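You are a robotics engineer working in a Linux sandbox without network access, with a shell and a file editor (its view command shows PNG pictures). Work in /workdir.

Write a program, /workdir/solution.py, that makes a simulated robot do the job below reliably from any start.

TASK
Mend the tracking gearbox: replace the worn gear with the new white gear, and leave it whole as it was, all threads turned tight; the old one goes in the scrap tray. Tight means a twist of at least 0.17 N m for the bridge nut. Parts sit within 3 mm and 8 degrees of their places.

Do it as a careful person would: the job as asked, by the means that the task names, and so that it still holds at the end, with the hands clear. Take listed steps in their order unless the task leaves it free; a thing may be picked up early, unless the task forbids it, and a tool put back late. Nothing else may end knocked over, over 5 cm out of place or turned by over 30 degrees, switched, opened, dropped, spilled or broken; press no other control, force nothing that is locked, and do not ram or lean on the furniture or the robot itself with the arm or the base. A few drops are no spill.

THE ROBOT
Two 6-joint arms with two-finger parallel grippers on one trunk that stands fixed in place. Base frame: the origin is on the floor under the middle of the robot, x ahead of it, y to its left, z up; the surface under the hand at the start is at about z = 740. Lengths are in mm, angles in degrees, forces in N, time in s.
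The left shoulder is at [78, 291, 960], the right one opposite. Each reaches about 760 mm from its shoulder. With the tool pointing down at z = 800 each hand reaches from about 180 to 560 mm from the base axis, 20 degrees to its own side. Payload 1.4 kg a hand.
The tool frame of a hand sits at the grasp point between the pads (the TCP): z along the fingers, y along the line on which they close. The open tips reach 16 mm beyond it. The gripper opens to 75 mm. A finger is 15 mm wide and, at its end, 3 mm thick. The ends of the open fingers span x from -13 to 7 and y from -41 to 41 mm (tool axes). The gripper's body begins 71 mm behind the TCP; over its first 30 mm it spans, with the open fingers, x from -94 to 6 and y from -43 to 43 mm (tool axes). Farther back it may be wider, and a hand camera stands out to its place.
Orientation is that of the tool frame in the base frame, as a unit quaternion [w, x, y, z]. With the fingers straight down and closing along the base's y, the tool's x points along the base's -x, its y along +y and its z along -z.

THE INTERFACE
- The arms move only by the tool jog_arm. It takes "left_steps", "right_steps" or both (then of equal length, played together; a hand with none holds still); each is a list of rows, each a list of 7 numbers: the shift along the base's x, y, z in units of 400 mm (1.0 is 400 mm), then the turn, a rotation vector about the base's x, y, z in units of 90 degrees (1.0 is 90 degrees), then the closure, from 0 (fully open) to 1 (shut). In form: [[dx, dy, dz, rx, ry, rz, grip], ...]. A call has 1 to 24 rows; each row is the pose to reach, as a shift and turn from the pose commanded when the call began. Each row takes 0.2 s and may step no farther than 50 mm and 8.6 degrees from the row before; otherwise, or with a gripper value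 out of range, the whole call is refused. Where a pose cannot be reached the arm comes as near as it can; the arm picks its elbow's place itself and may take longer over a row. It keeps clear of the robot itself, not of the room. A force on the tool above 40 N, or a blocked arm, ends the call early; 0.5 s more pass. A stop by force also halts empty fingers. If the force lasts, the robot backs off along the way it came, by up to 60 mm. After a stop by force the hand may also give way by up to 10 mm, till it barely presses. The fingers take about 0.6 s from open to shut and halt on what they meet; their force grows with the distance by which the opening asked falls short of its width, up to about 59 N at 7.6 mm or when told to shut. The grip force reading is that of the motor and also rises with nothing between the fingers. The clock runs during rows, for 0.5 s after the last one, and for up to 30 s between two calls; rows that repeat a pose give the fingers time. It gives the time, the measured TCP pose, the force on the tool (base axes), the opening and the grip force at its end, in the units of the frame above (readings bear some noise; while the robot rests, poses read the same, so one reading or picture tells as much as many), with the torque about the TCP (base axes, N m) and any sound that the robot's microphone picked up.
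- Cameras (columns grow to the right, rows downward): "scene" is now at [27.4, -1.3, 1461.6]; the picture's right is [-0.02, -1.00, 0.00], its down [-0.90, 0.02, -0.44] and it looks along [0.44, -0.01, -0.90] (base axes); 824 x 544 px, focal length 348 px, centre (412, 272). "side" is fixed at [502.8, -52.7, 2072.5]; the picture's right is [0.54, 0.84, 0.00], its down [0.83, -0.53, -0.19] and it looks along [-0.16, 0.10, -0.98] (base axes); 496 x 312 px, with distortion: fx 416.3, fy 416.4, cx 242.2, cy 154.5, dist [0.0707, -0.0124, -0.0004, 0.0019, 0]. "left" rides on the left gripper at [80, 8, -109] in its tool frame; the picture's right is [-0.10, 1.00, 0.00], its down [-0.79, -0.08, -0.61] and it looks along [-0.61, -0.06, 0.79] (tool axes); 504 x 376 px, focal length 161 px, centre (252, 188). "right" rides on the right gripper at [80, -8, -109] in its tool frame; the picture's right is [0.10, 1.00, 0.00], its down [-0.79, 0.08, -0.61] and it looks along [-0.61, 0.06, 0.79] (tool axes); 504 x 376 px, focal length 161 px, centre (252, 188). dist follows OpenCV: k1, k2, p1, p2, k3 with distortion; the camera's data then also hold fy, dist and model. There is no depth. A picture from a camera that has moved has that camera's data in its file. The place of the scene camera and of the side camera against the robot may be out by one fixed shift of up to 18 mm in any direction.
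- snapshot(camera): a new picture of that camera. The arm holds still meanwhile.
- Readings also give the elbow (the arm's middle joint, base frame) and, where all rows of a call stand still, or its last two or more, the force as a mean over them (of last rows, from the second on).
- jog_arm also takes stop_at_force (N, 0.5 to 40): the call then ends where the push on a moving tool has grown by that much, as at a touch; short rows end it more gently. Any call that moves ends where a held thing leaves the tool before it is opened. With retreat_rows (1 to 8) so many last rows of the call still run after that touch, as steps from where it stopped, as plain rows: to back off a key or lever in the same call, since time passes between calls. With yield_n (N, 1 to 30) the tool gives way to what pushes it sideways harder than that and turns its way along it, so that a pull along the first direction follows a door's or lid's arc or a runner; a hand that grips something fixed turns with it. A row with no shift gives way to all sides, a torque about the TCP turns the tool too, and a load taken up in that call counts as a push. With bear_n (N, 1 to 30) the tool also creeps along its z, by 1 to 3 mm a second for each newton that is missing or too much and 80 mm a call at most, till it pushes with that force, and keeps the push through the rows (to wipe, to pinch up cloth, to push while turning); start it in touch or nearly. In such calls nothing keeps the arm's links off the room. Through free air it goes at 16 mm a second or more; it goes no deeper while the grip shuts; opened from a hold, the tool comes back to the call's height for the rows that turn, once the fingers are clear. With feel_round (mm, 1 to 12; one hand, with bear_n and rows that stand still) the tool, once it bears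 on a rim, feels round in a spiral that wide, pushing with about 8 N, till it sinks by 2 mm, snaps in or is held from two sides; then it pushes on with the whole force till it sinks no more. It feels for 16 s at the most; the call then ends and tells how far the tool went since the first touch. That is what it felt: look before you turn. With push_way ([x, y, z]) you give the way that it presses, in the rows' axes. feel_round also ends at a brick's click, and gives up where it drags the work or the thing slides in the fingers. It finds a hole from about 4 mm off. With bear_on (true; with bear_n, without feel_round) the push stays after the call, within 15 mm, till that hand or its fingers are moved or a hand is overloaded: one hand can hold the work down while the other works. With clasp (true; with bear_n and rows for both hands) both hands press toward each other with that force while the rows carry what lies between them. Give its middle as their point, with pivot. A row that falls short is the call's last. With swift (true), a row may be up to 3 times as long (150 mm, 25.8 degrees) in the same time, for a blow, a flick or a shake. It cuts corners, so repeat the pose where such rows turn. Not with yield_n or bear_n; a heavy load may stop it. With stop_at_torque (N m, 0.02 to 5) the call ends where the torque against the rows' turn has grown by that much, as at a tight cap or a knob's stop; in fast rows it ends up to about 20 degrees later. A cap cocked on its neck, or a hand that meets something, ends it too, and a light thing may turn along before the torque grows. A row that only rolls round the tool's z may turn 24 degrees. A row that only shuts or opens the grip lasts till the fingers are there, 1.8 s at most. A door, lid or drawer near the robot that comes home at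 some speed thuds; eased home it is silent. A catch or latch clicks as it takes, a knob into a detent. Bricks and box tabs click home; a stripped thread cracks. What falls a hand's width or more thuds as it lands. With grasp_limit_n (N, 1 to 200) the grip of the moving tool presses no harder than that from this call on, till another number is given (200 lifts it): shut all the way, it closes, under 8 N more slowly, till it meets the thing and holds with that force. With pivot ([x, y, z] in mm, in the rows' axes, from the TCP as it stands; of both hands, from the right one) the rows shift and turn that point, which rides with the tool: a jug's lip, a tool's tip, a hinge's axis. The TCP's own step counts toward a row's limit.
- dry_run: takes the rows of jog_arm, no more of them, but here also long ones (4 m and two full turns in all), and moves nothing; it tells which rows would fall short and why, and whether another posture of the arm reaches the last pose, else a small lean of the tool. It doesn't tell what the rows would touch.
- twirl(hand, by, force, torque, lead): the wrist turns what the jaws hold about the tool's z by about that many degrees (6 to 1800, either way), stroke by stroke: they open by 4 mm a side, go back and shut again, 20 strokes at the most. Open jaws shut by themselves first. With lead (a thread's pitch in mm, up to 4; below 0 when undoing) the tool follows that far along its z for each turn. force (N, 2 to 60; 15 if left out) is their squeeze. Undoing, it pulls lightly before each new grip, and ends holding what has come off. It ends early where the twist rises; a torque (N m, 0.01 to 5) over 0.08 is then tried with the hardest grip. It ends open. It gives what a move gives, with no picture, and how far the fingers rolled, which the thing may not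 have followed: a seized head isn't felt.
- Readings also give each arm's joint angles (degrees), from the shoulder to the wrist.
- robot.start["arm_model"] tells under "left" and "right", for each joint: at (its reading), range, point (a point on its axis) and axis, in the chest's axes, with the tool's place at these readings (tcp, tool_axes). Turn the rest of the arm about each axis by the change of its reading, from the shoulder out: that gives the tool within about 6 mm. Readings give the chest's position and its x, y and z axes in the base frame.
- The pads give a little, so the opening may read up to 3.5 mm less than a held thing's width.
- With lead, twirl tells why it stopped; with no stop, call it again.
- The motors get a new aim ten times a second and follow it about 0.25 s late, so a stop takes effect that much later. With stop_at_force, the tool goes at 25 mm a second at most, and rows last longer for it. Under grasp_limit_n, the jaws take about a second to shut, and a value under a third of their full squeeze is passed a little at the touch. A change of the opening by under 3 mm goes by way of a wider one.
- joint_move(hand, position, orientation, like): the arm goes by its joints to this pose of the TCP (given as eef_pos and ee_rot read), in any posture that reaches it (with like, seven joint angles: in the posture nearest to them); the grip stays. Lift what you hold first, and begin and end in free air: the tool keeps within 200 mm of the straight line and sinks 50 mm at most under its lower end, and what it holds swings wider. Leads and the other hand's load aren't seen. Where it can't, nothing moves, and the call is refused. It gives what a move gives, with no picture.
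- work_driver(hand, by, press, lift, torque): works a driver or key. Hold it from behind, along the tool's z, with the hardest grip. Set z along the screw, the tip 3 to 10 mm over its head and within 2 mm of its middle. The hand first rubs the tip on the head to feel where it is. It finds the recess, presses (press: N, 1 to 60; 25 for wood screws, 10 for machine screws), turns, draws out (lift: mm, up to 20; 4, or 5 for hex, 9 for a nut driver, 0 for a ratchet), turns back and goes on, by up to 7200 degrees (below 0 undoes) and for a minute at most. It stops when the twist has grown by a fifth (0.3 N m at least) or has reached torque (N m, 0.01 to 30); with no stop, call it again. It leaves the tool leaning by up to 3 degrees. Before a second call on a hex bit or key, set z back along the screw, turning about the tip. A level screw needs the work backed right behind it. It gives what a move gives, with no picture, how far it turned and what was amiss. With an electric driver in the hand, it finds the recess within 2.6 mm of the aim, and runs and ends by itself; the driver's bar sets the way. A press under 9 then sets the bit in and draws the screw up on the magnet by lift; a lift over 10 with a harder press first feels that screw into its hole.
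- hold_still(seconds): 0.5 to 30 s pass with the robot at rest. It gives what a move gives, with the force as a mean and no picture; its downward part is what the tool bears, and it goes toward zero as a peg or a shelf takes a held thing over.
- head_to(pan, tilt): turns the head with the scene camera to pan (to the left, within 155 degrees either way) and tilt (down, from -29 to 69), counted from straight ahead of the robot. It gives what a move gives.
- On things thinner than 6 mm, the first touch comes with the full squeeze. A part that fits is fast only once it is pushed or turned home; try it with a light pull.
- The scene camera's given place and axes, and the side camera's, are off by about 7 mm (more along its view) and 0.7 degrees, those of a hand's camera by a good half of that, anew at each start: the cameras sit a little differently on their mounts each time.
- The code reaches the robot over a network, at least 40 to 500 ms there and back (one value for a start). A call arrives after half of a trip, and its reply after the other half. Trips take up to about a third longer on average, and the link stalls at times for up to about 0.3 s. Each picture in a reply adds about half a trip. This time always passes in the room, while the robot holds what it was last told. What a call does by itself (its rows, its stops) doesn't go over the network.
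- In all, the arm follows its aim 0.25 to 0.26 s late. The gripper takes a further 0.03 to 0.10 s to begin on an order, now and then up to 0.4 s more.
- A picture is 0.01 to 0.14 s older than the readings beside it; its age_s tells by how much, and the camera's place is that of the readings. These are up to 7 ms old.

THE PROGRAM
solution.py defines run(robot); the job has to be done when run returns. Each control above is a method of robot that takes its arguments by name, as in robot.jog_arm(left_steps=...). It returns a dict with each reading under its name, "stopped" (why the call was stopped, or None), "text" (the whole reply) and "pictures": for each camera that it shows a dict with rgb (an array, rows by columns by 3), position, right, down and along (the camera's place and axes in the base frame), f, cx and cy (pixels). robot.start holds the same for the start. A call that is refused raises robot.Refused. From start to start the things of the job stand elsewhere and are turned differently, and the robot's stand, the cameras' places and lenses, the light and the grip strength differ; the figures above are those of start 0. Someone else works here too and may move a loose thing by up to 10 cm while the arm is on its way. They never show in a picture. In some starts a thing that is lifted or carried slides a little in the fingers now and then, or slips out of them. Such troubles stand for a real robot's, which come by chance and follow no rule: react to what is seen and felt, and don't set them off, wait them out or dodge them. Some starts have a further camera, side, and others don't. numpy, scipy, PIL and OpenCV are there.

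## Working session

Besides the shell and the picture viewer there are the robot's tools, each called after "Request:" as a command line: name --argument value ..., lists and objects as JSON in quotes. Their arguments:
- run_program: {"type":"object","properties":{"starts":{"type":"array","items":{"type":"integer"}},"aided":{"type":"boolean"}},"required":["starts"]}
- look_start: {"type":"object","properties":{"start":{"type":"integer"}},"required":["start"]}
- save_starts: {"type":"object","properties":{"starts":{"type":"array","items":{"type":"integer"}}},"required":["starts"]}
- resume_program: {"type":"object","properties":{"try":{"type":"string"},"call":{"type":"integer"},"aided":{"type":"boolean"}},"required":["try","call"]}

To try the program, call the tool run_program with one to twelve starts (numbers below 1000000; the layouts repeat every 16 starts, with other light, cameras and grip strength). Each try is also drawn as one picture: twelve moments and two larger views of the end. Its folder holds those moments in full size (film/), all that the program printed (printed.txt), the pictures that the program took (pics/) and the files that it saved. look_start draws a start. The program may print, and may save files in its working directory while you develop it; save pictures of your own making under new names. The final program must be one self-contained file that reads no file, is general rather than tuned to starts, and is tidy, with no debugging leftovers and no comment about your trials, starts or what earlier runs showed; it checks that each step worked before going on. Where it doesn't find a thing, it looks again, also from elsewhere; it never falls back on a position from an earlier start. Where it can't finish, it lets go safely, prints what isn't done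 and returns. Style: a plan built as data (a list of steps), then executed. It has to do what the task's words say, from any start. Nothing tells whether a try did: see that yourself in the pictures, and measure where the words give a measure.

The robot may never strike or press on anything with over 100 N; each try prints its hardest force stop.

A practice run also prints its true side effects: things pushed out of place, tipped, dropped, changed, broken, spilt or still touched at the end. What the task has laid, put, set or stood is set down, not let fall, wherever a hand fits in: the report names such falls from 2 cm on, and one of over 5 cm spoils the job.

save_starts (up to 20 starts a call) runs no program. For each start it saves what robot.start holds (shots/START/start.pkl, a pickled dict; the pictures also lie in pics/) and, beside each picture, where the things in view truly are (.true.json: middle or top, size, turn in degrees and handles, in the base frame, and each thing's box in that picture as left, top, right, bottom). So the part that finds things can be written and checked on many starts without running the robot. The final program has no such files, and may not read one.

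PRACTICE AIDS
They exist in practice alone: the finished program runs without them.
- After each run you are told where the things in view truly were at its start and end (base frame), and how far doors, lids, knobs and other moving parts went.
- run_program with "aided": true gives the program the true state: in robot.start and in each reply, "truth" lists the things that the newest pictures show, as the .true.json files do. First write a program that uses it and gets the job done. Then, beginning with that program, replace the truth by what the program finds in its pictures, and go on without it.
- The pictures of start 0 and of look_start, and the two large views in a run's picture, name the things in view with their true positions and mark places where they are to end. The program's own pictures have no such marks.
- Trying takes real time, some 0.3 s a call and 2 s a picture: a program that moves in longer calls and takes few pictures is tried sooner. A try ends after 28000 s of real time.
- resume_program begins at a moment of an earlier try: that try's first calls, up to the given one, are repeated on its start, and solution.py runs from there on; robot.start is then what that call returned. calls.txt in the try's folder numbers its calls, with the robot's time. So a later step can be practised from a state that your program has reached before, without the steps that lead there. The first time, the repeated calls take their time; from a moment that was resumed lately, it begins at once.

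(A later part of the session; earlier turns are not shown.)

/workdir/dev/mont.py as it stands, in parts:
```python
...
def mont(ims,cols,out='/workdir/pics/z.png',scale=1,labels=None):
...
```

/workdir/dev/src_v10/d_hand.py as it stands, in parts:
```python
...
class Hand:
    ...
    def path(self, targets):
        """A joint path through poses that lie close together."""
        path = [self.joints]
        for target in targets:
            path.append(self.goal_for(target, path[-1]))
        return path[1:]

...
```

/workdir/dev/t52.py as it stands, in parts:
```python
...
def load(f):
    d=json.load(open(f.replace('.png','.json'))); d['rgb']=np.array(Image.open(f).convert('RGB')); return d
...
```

View /workdir/pics/r0.png

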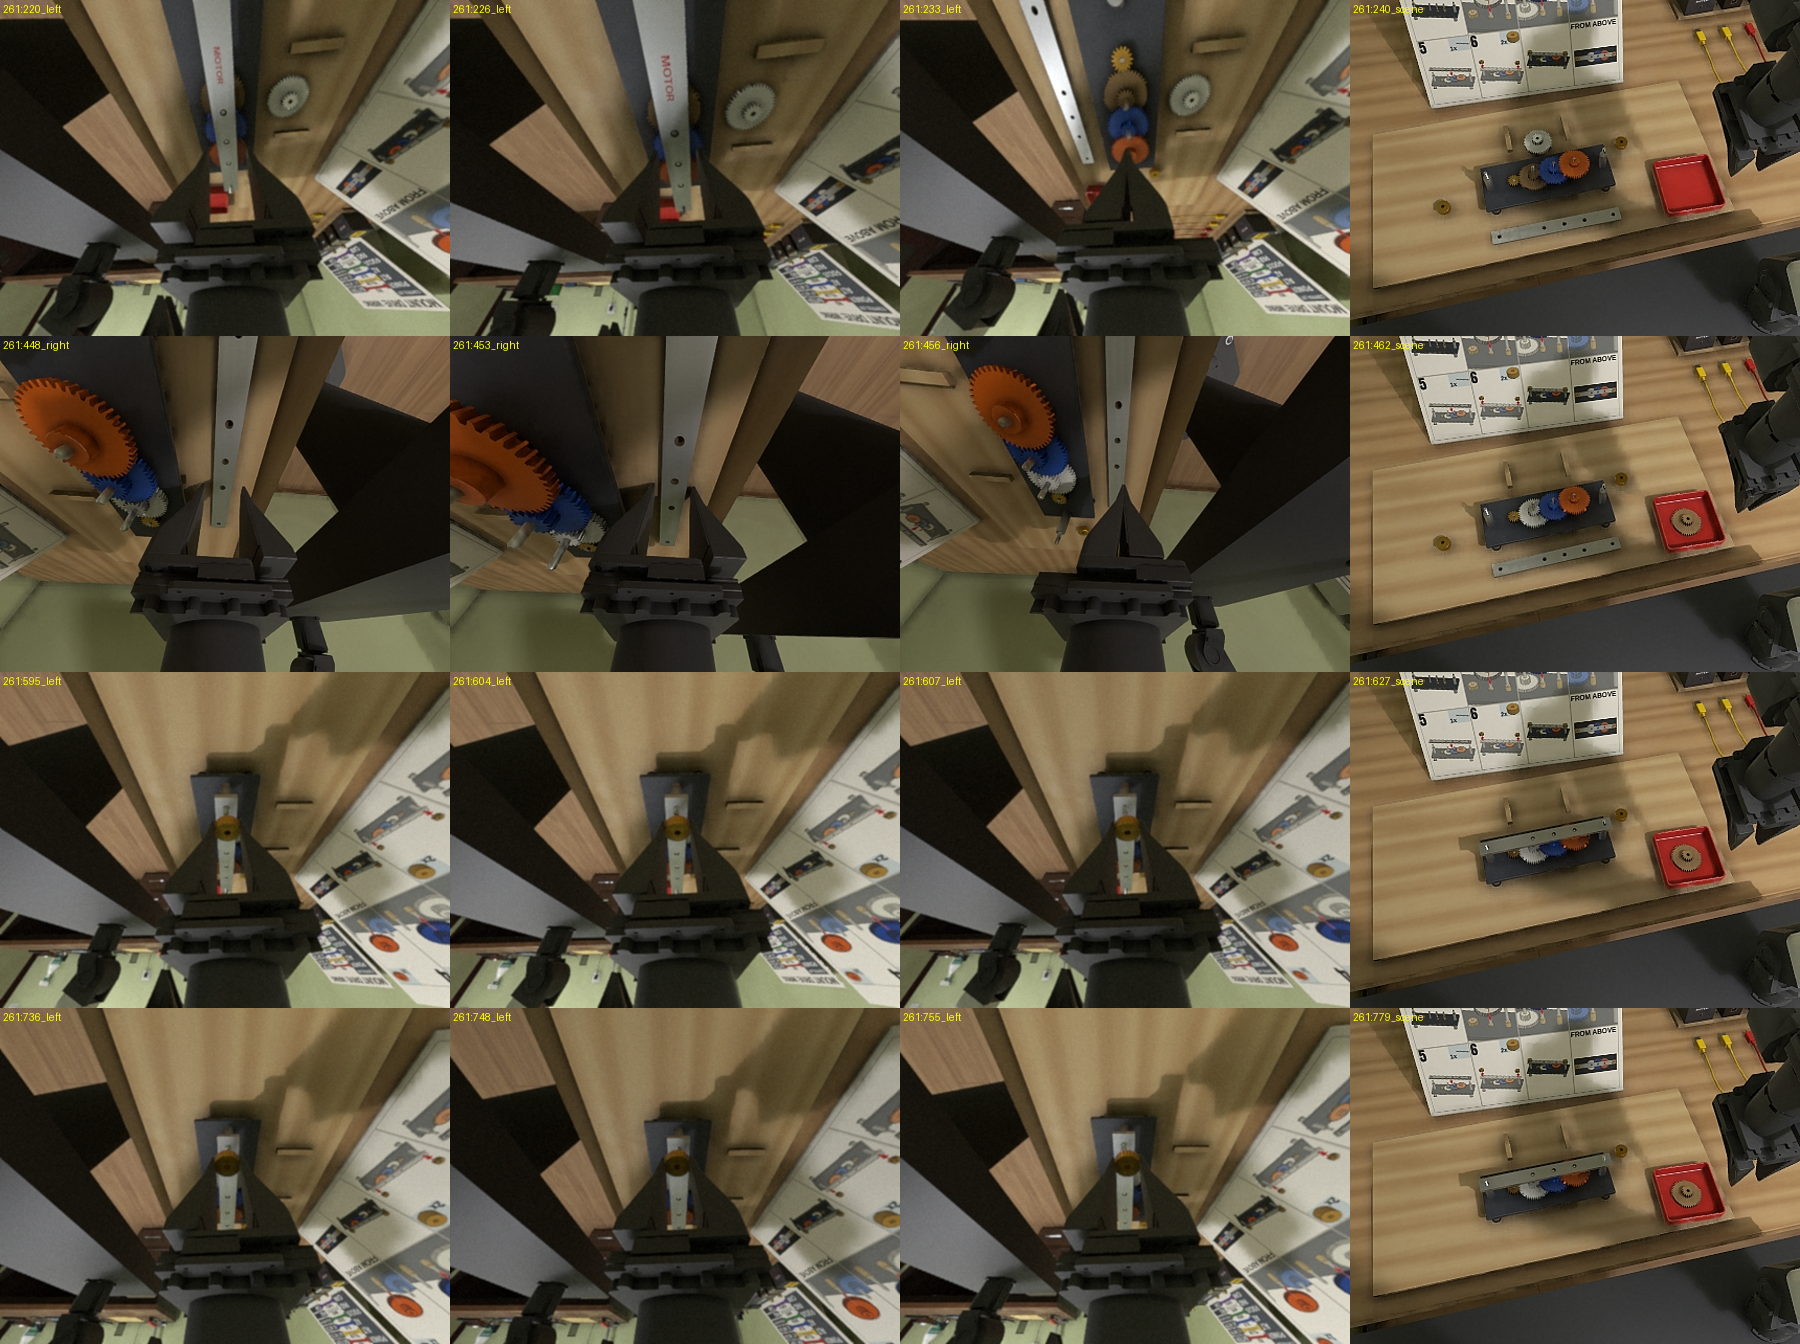

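```bash
cd /workdir/dev; ls ../runs/032_start261/film ../runs/032_start261 | head -40; ls ../runs/032_start261/pics | grep png | sort -n | tail -60 | tr '\n' ' '; python3 - <<'E'
import glob,os
from PIL import Image
from mont import mont
d='/workdir/runs/032_start261/pics/'
fs=sorted(glob.glob(d+'*.png'),key=lambda f:int(os.path.basename(f).split('_')[0]))
n=lambda f:int(os.path.basename(f).split('_')[0])
sel=[f for f in fs if 236<n(f)<260 and 'scene' not in f][:2]+[f for f in fs if 462<n(f)<530][:7]
ims=[Image.open(f).convert('RGB').resize((600,448),Image.BICUBIC) for f in sel]
mont(ims,3,labels=[os.path.basename(f) for f in sel])
E
```

```text
../runs/032_start261:
calls.txt
film
film.png
pics
printed.txt
solution.py

../runs/032_start261/film:
00_0s.png
01_72s.png
02_128s.png
03_265s.png
04_413s.png
05_680s.png
06_839s.png
07_1101s.png
08_1301s.png
09_1725s.png
10_2021s.png
11_2244s.png
933_left.png 941_left.png 944_left.png 948_left.png 951_left.png 954_left.png 965_left.png 968_left.png 980_left.png 983_left.png 994_left.png 997_left.png 1006_left.png 1011_left.png 1014_left.png 1017_left.png 1020_left.png 1023_left.png 1028_left.png 1033_left.png 1037_left.png 1041_left.png 1045_left.png 1050_left.png 1054_left.png 1058_left.png 1063_left.png 1068_left.png 1072_left.png 1075_left.png 1096_left.png 1100_left.png 1118_left.png 1127_right.png 1132_right.png 1136_right.png 1139_right.png 1144_right.png 1153_right.png 1157_right.png 1160_right.png 1163_right.png 1166_right.png 1170_right.png 1175_right.png 1181_right.png 1185_right.png 1189_right.png 1211_right.png 1215_right.png 1219_right.png 1223_right.png 1228_right.png 1233_right.png 1237_right.png 1240_right.png 1261_right.png 1264_right.png 1280_right.png 1286_right.png 
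```

View /workdir/pics/z.png

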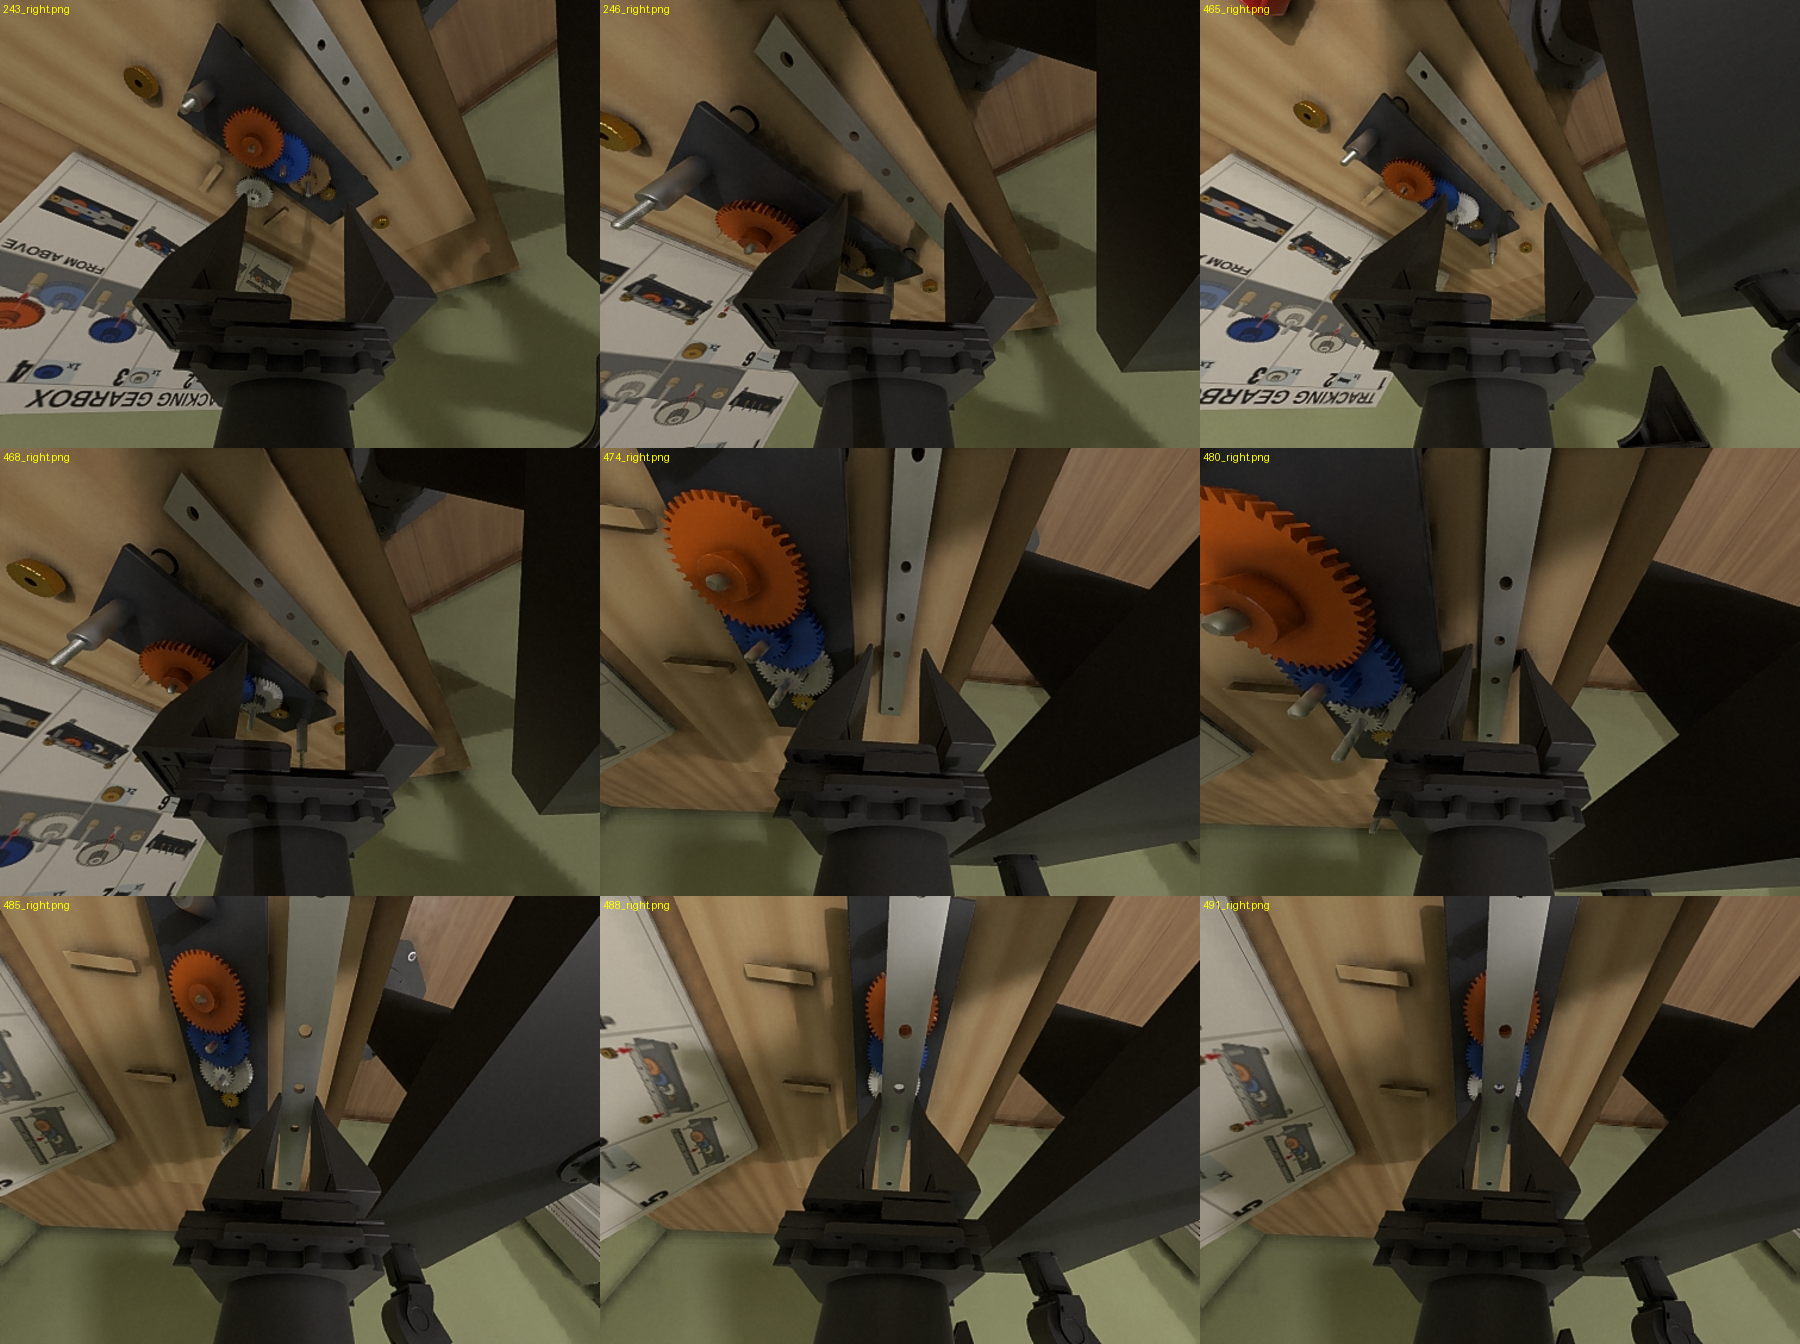

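```bash
cd /workdir/dev; python3 - <<'E'
import glob,os,json
import numpy as np, cv2
from PIL import Image
from mont import mont
C={260:(476,110),261:(377,-40),262:(427,109),263:(425,160),264:(375,160),265:(428,59),266:(478,10),267:(527,60),268:(377,10),269:(427,60),270:(427,110),271:(427,10)}
ims=[];labels=[]
for s,(x,y) in C.items():
    fs=sorted(glob.glob(f'/workdir/runs/032_start{s}/pics/*.png'),key=lambda f:int(os.path.basename(f).split('_')[0]))
    best=None
    for f in fs[-45:]:
        if 'scene' in f: continue
        j=json.load(open(f[:-4]+'.json')); j=j.get('camera',j) if isinstance(j.get('camera'),dict) else j
        d=np.array([x,y+62,826.])-j['position']; z=d@j['along']
        if z<30: continue
        u,v=j['cx']+j['f']*(d@j['right'])/z, j['cy']+j['f']*(d@j['down'])/z
        if 30<u<474 and 20<v<356 and (v<150 or abs(u-252)>75):
            r=np.linalg.norm(d)
            if best is None or r<best[0]: best=(r,f,u,v)
    r,f,u,v=best
    ims.append(Image.open(f).convert('RGB').crop((int(u-80),int(v-60),int(u+80),int(v+60))).resize((440,330),Image.BICUBIC)); labels.append(f'{s}:{os.path.basename(f)[:-4]}')
mont(ims,4,labels=labels)
E
```

```text
(no output)
```

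View /workdir/pics/z.png

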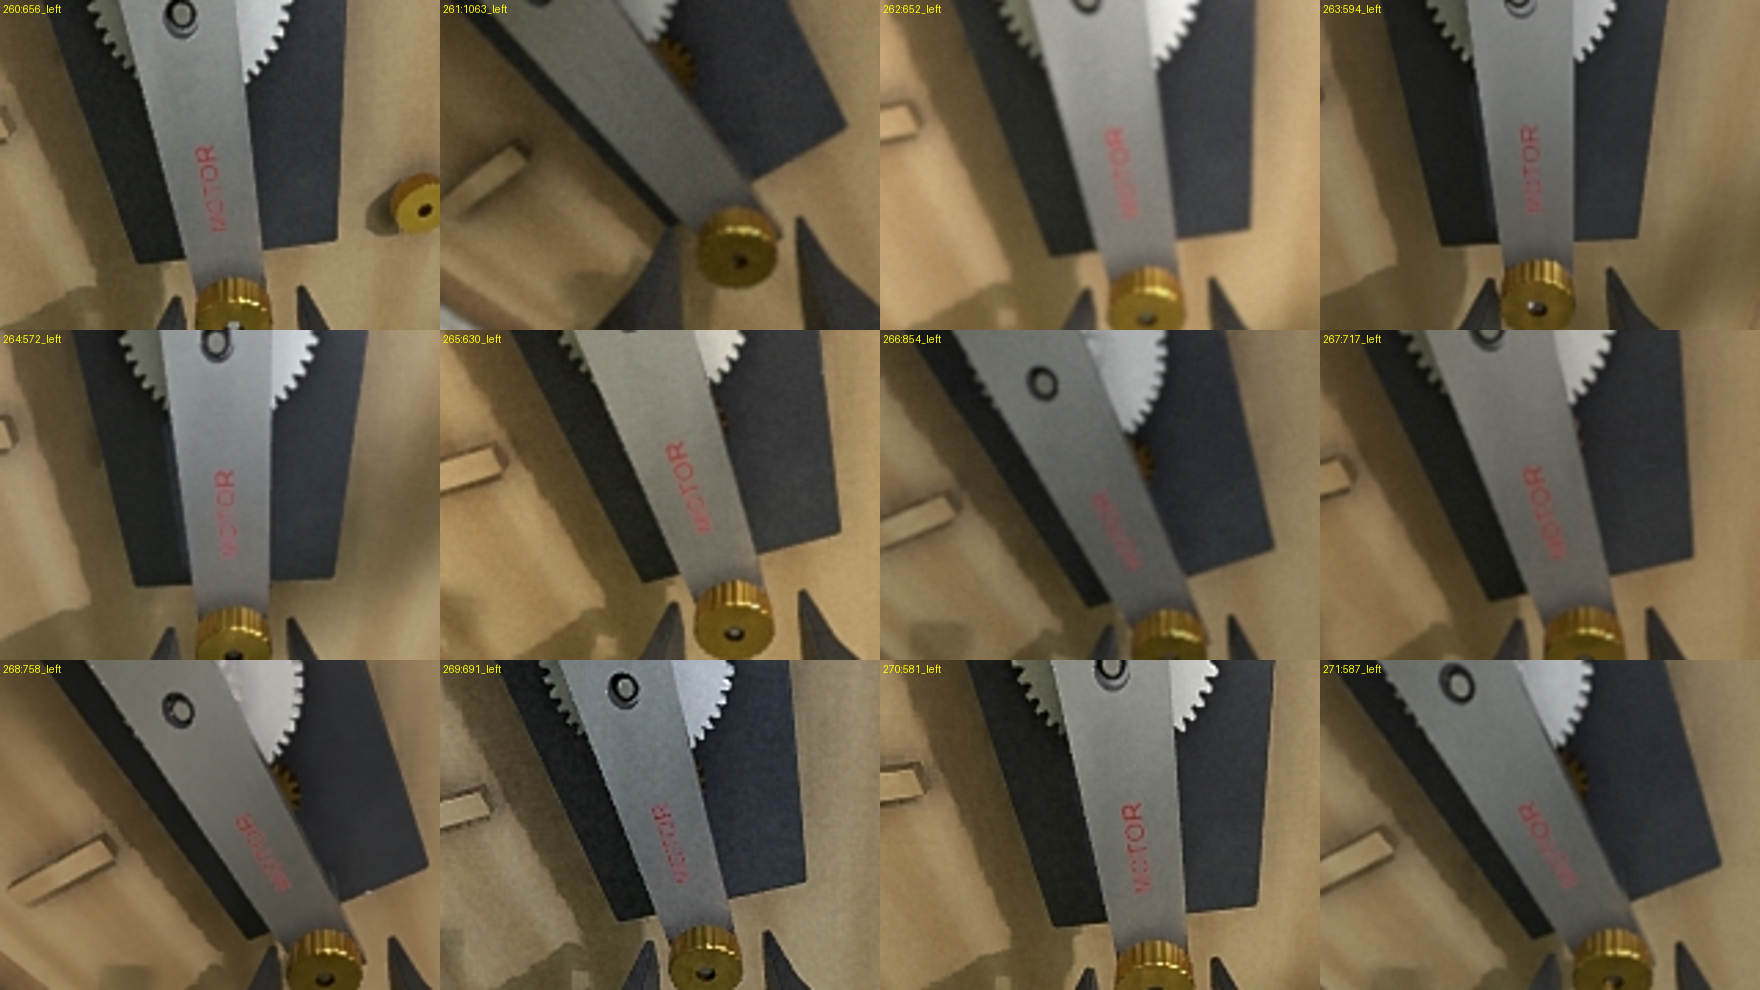

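View /workdir/pics/r1.png

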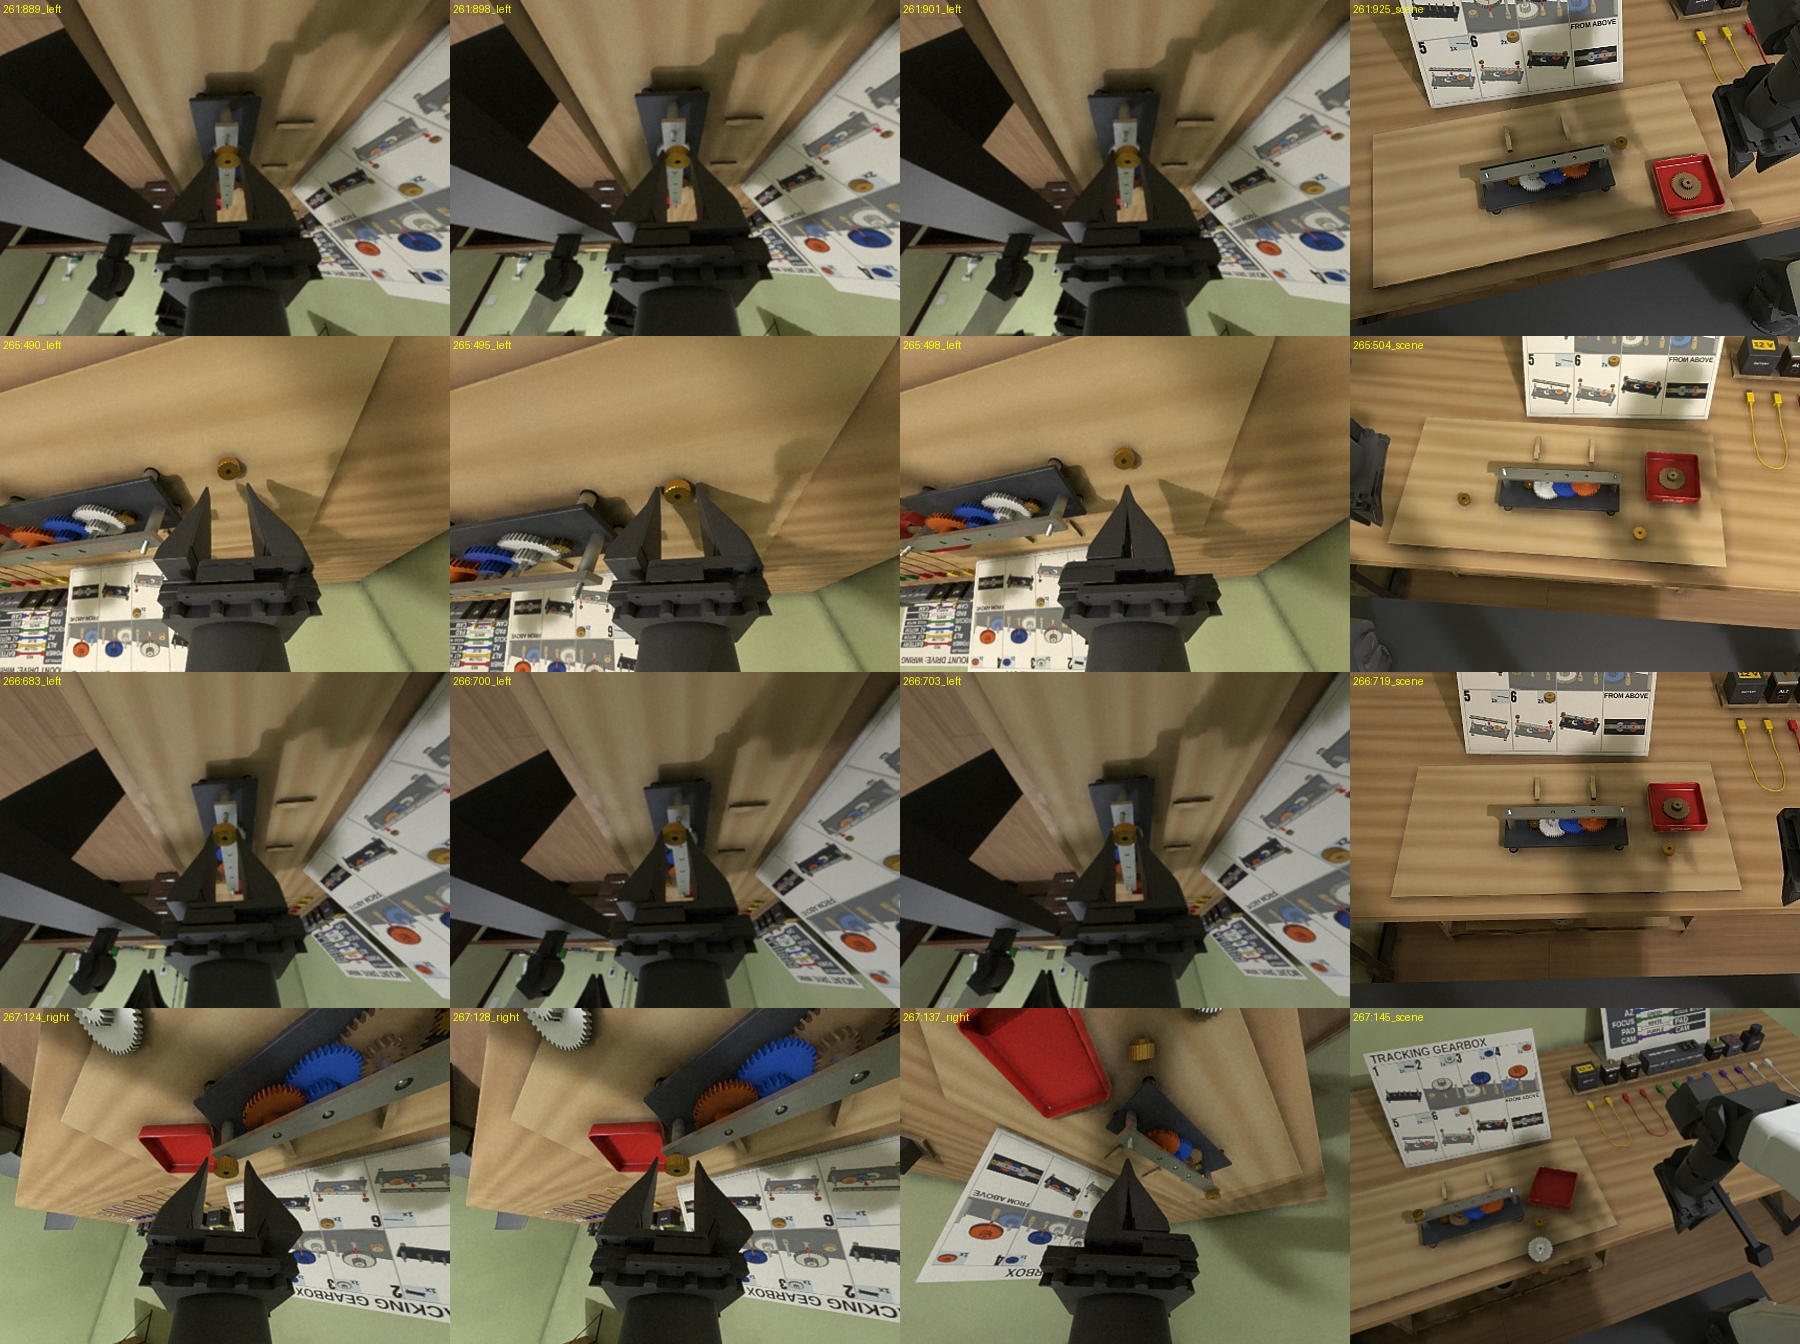

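View /workdir/pics/r2.png

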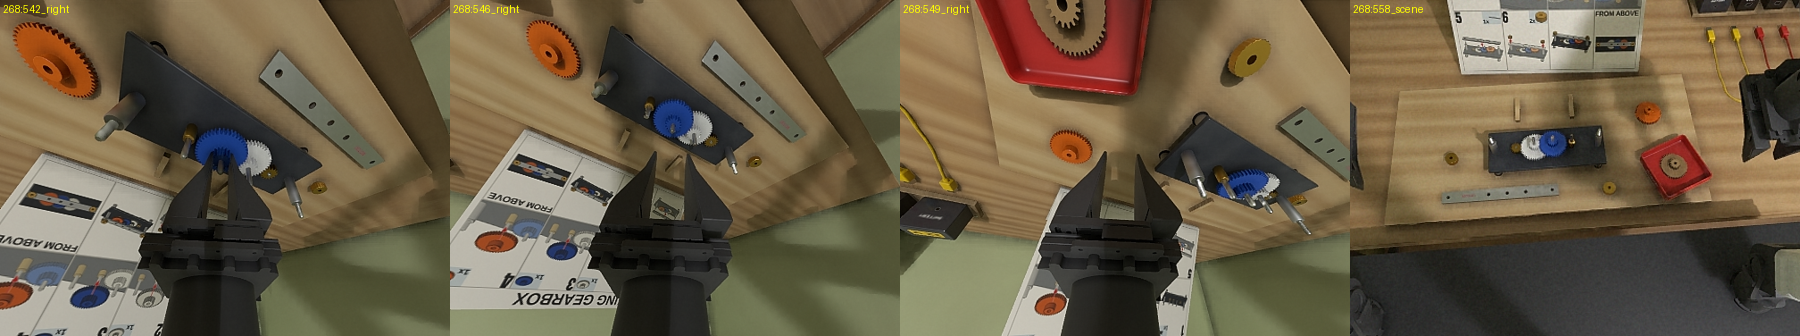

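```bash
cd /workdir/dev; python3 - <<'E'
import glob,os
from PIL import Image
from mont import mont
ims=[];labels=[]
for s,side in ((267,'right'),(265,'left'),(270,'right')):
    fs=sorted(glob.glob(f'/workdir/runs/032_start{s}/pics/*_{side}.png'),key=lambda f:int(os.path.basename(f).split('_')[0]))
    for f in ([fs[-9],fs[-6],fs[-3]] if side=='right' else [fs[-8],fs[-5],fs[-2]]):
        ims.append(Image.open(f).convert('RGB').crop((182,125,322,230)).resize((560,420),Image.BICUBIC)); labels.append(f'{s}:{os.path.basename(f)[:-4]}')
mont(ims,3,labels=labels)
E
cd ..; cmp solution.py runs/032_start271/solution.py && echo same; rm -rf __pycache__
```

```text
same
```

View /workdir/pics/z.png

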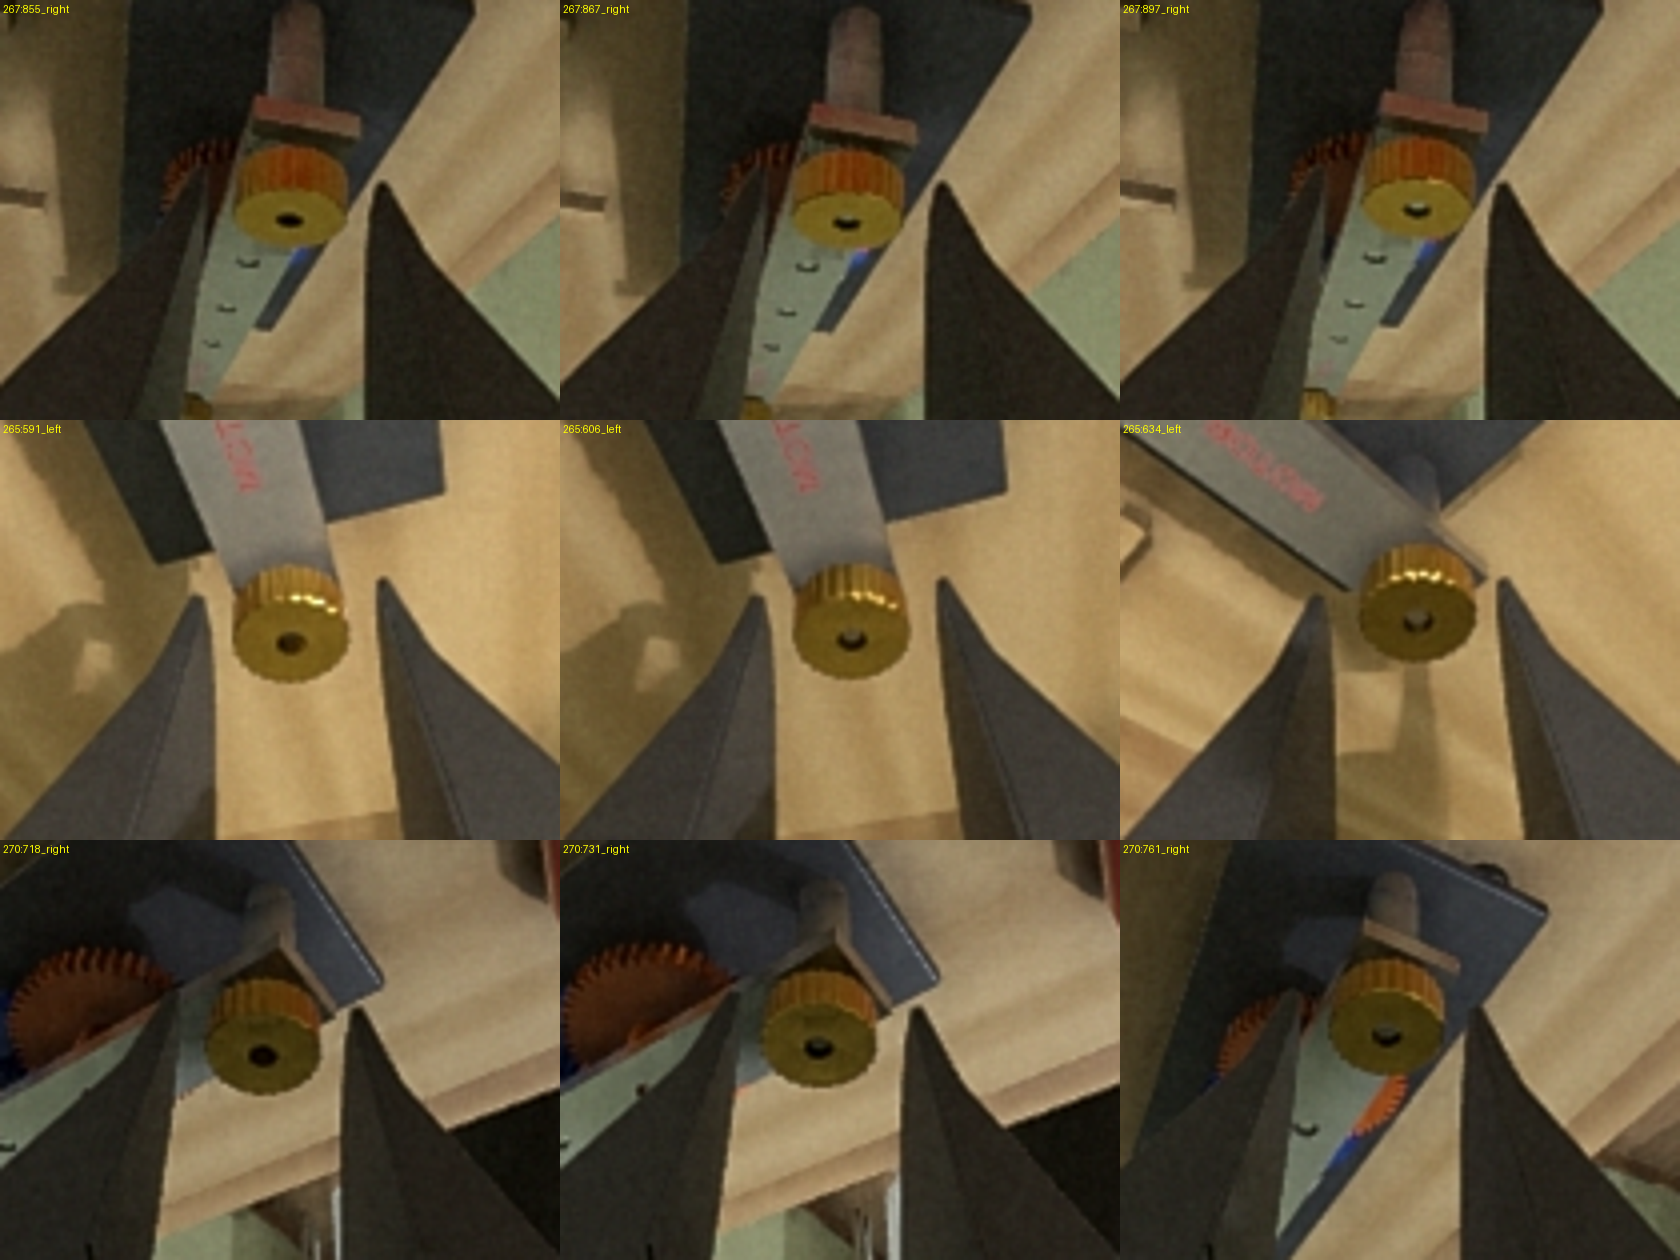

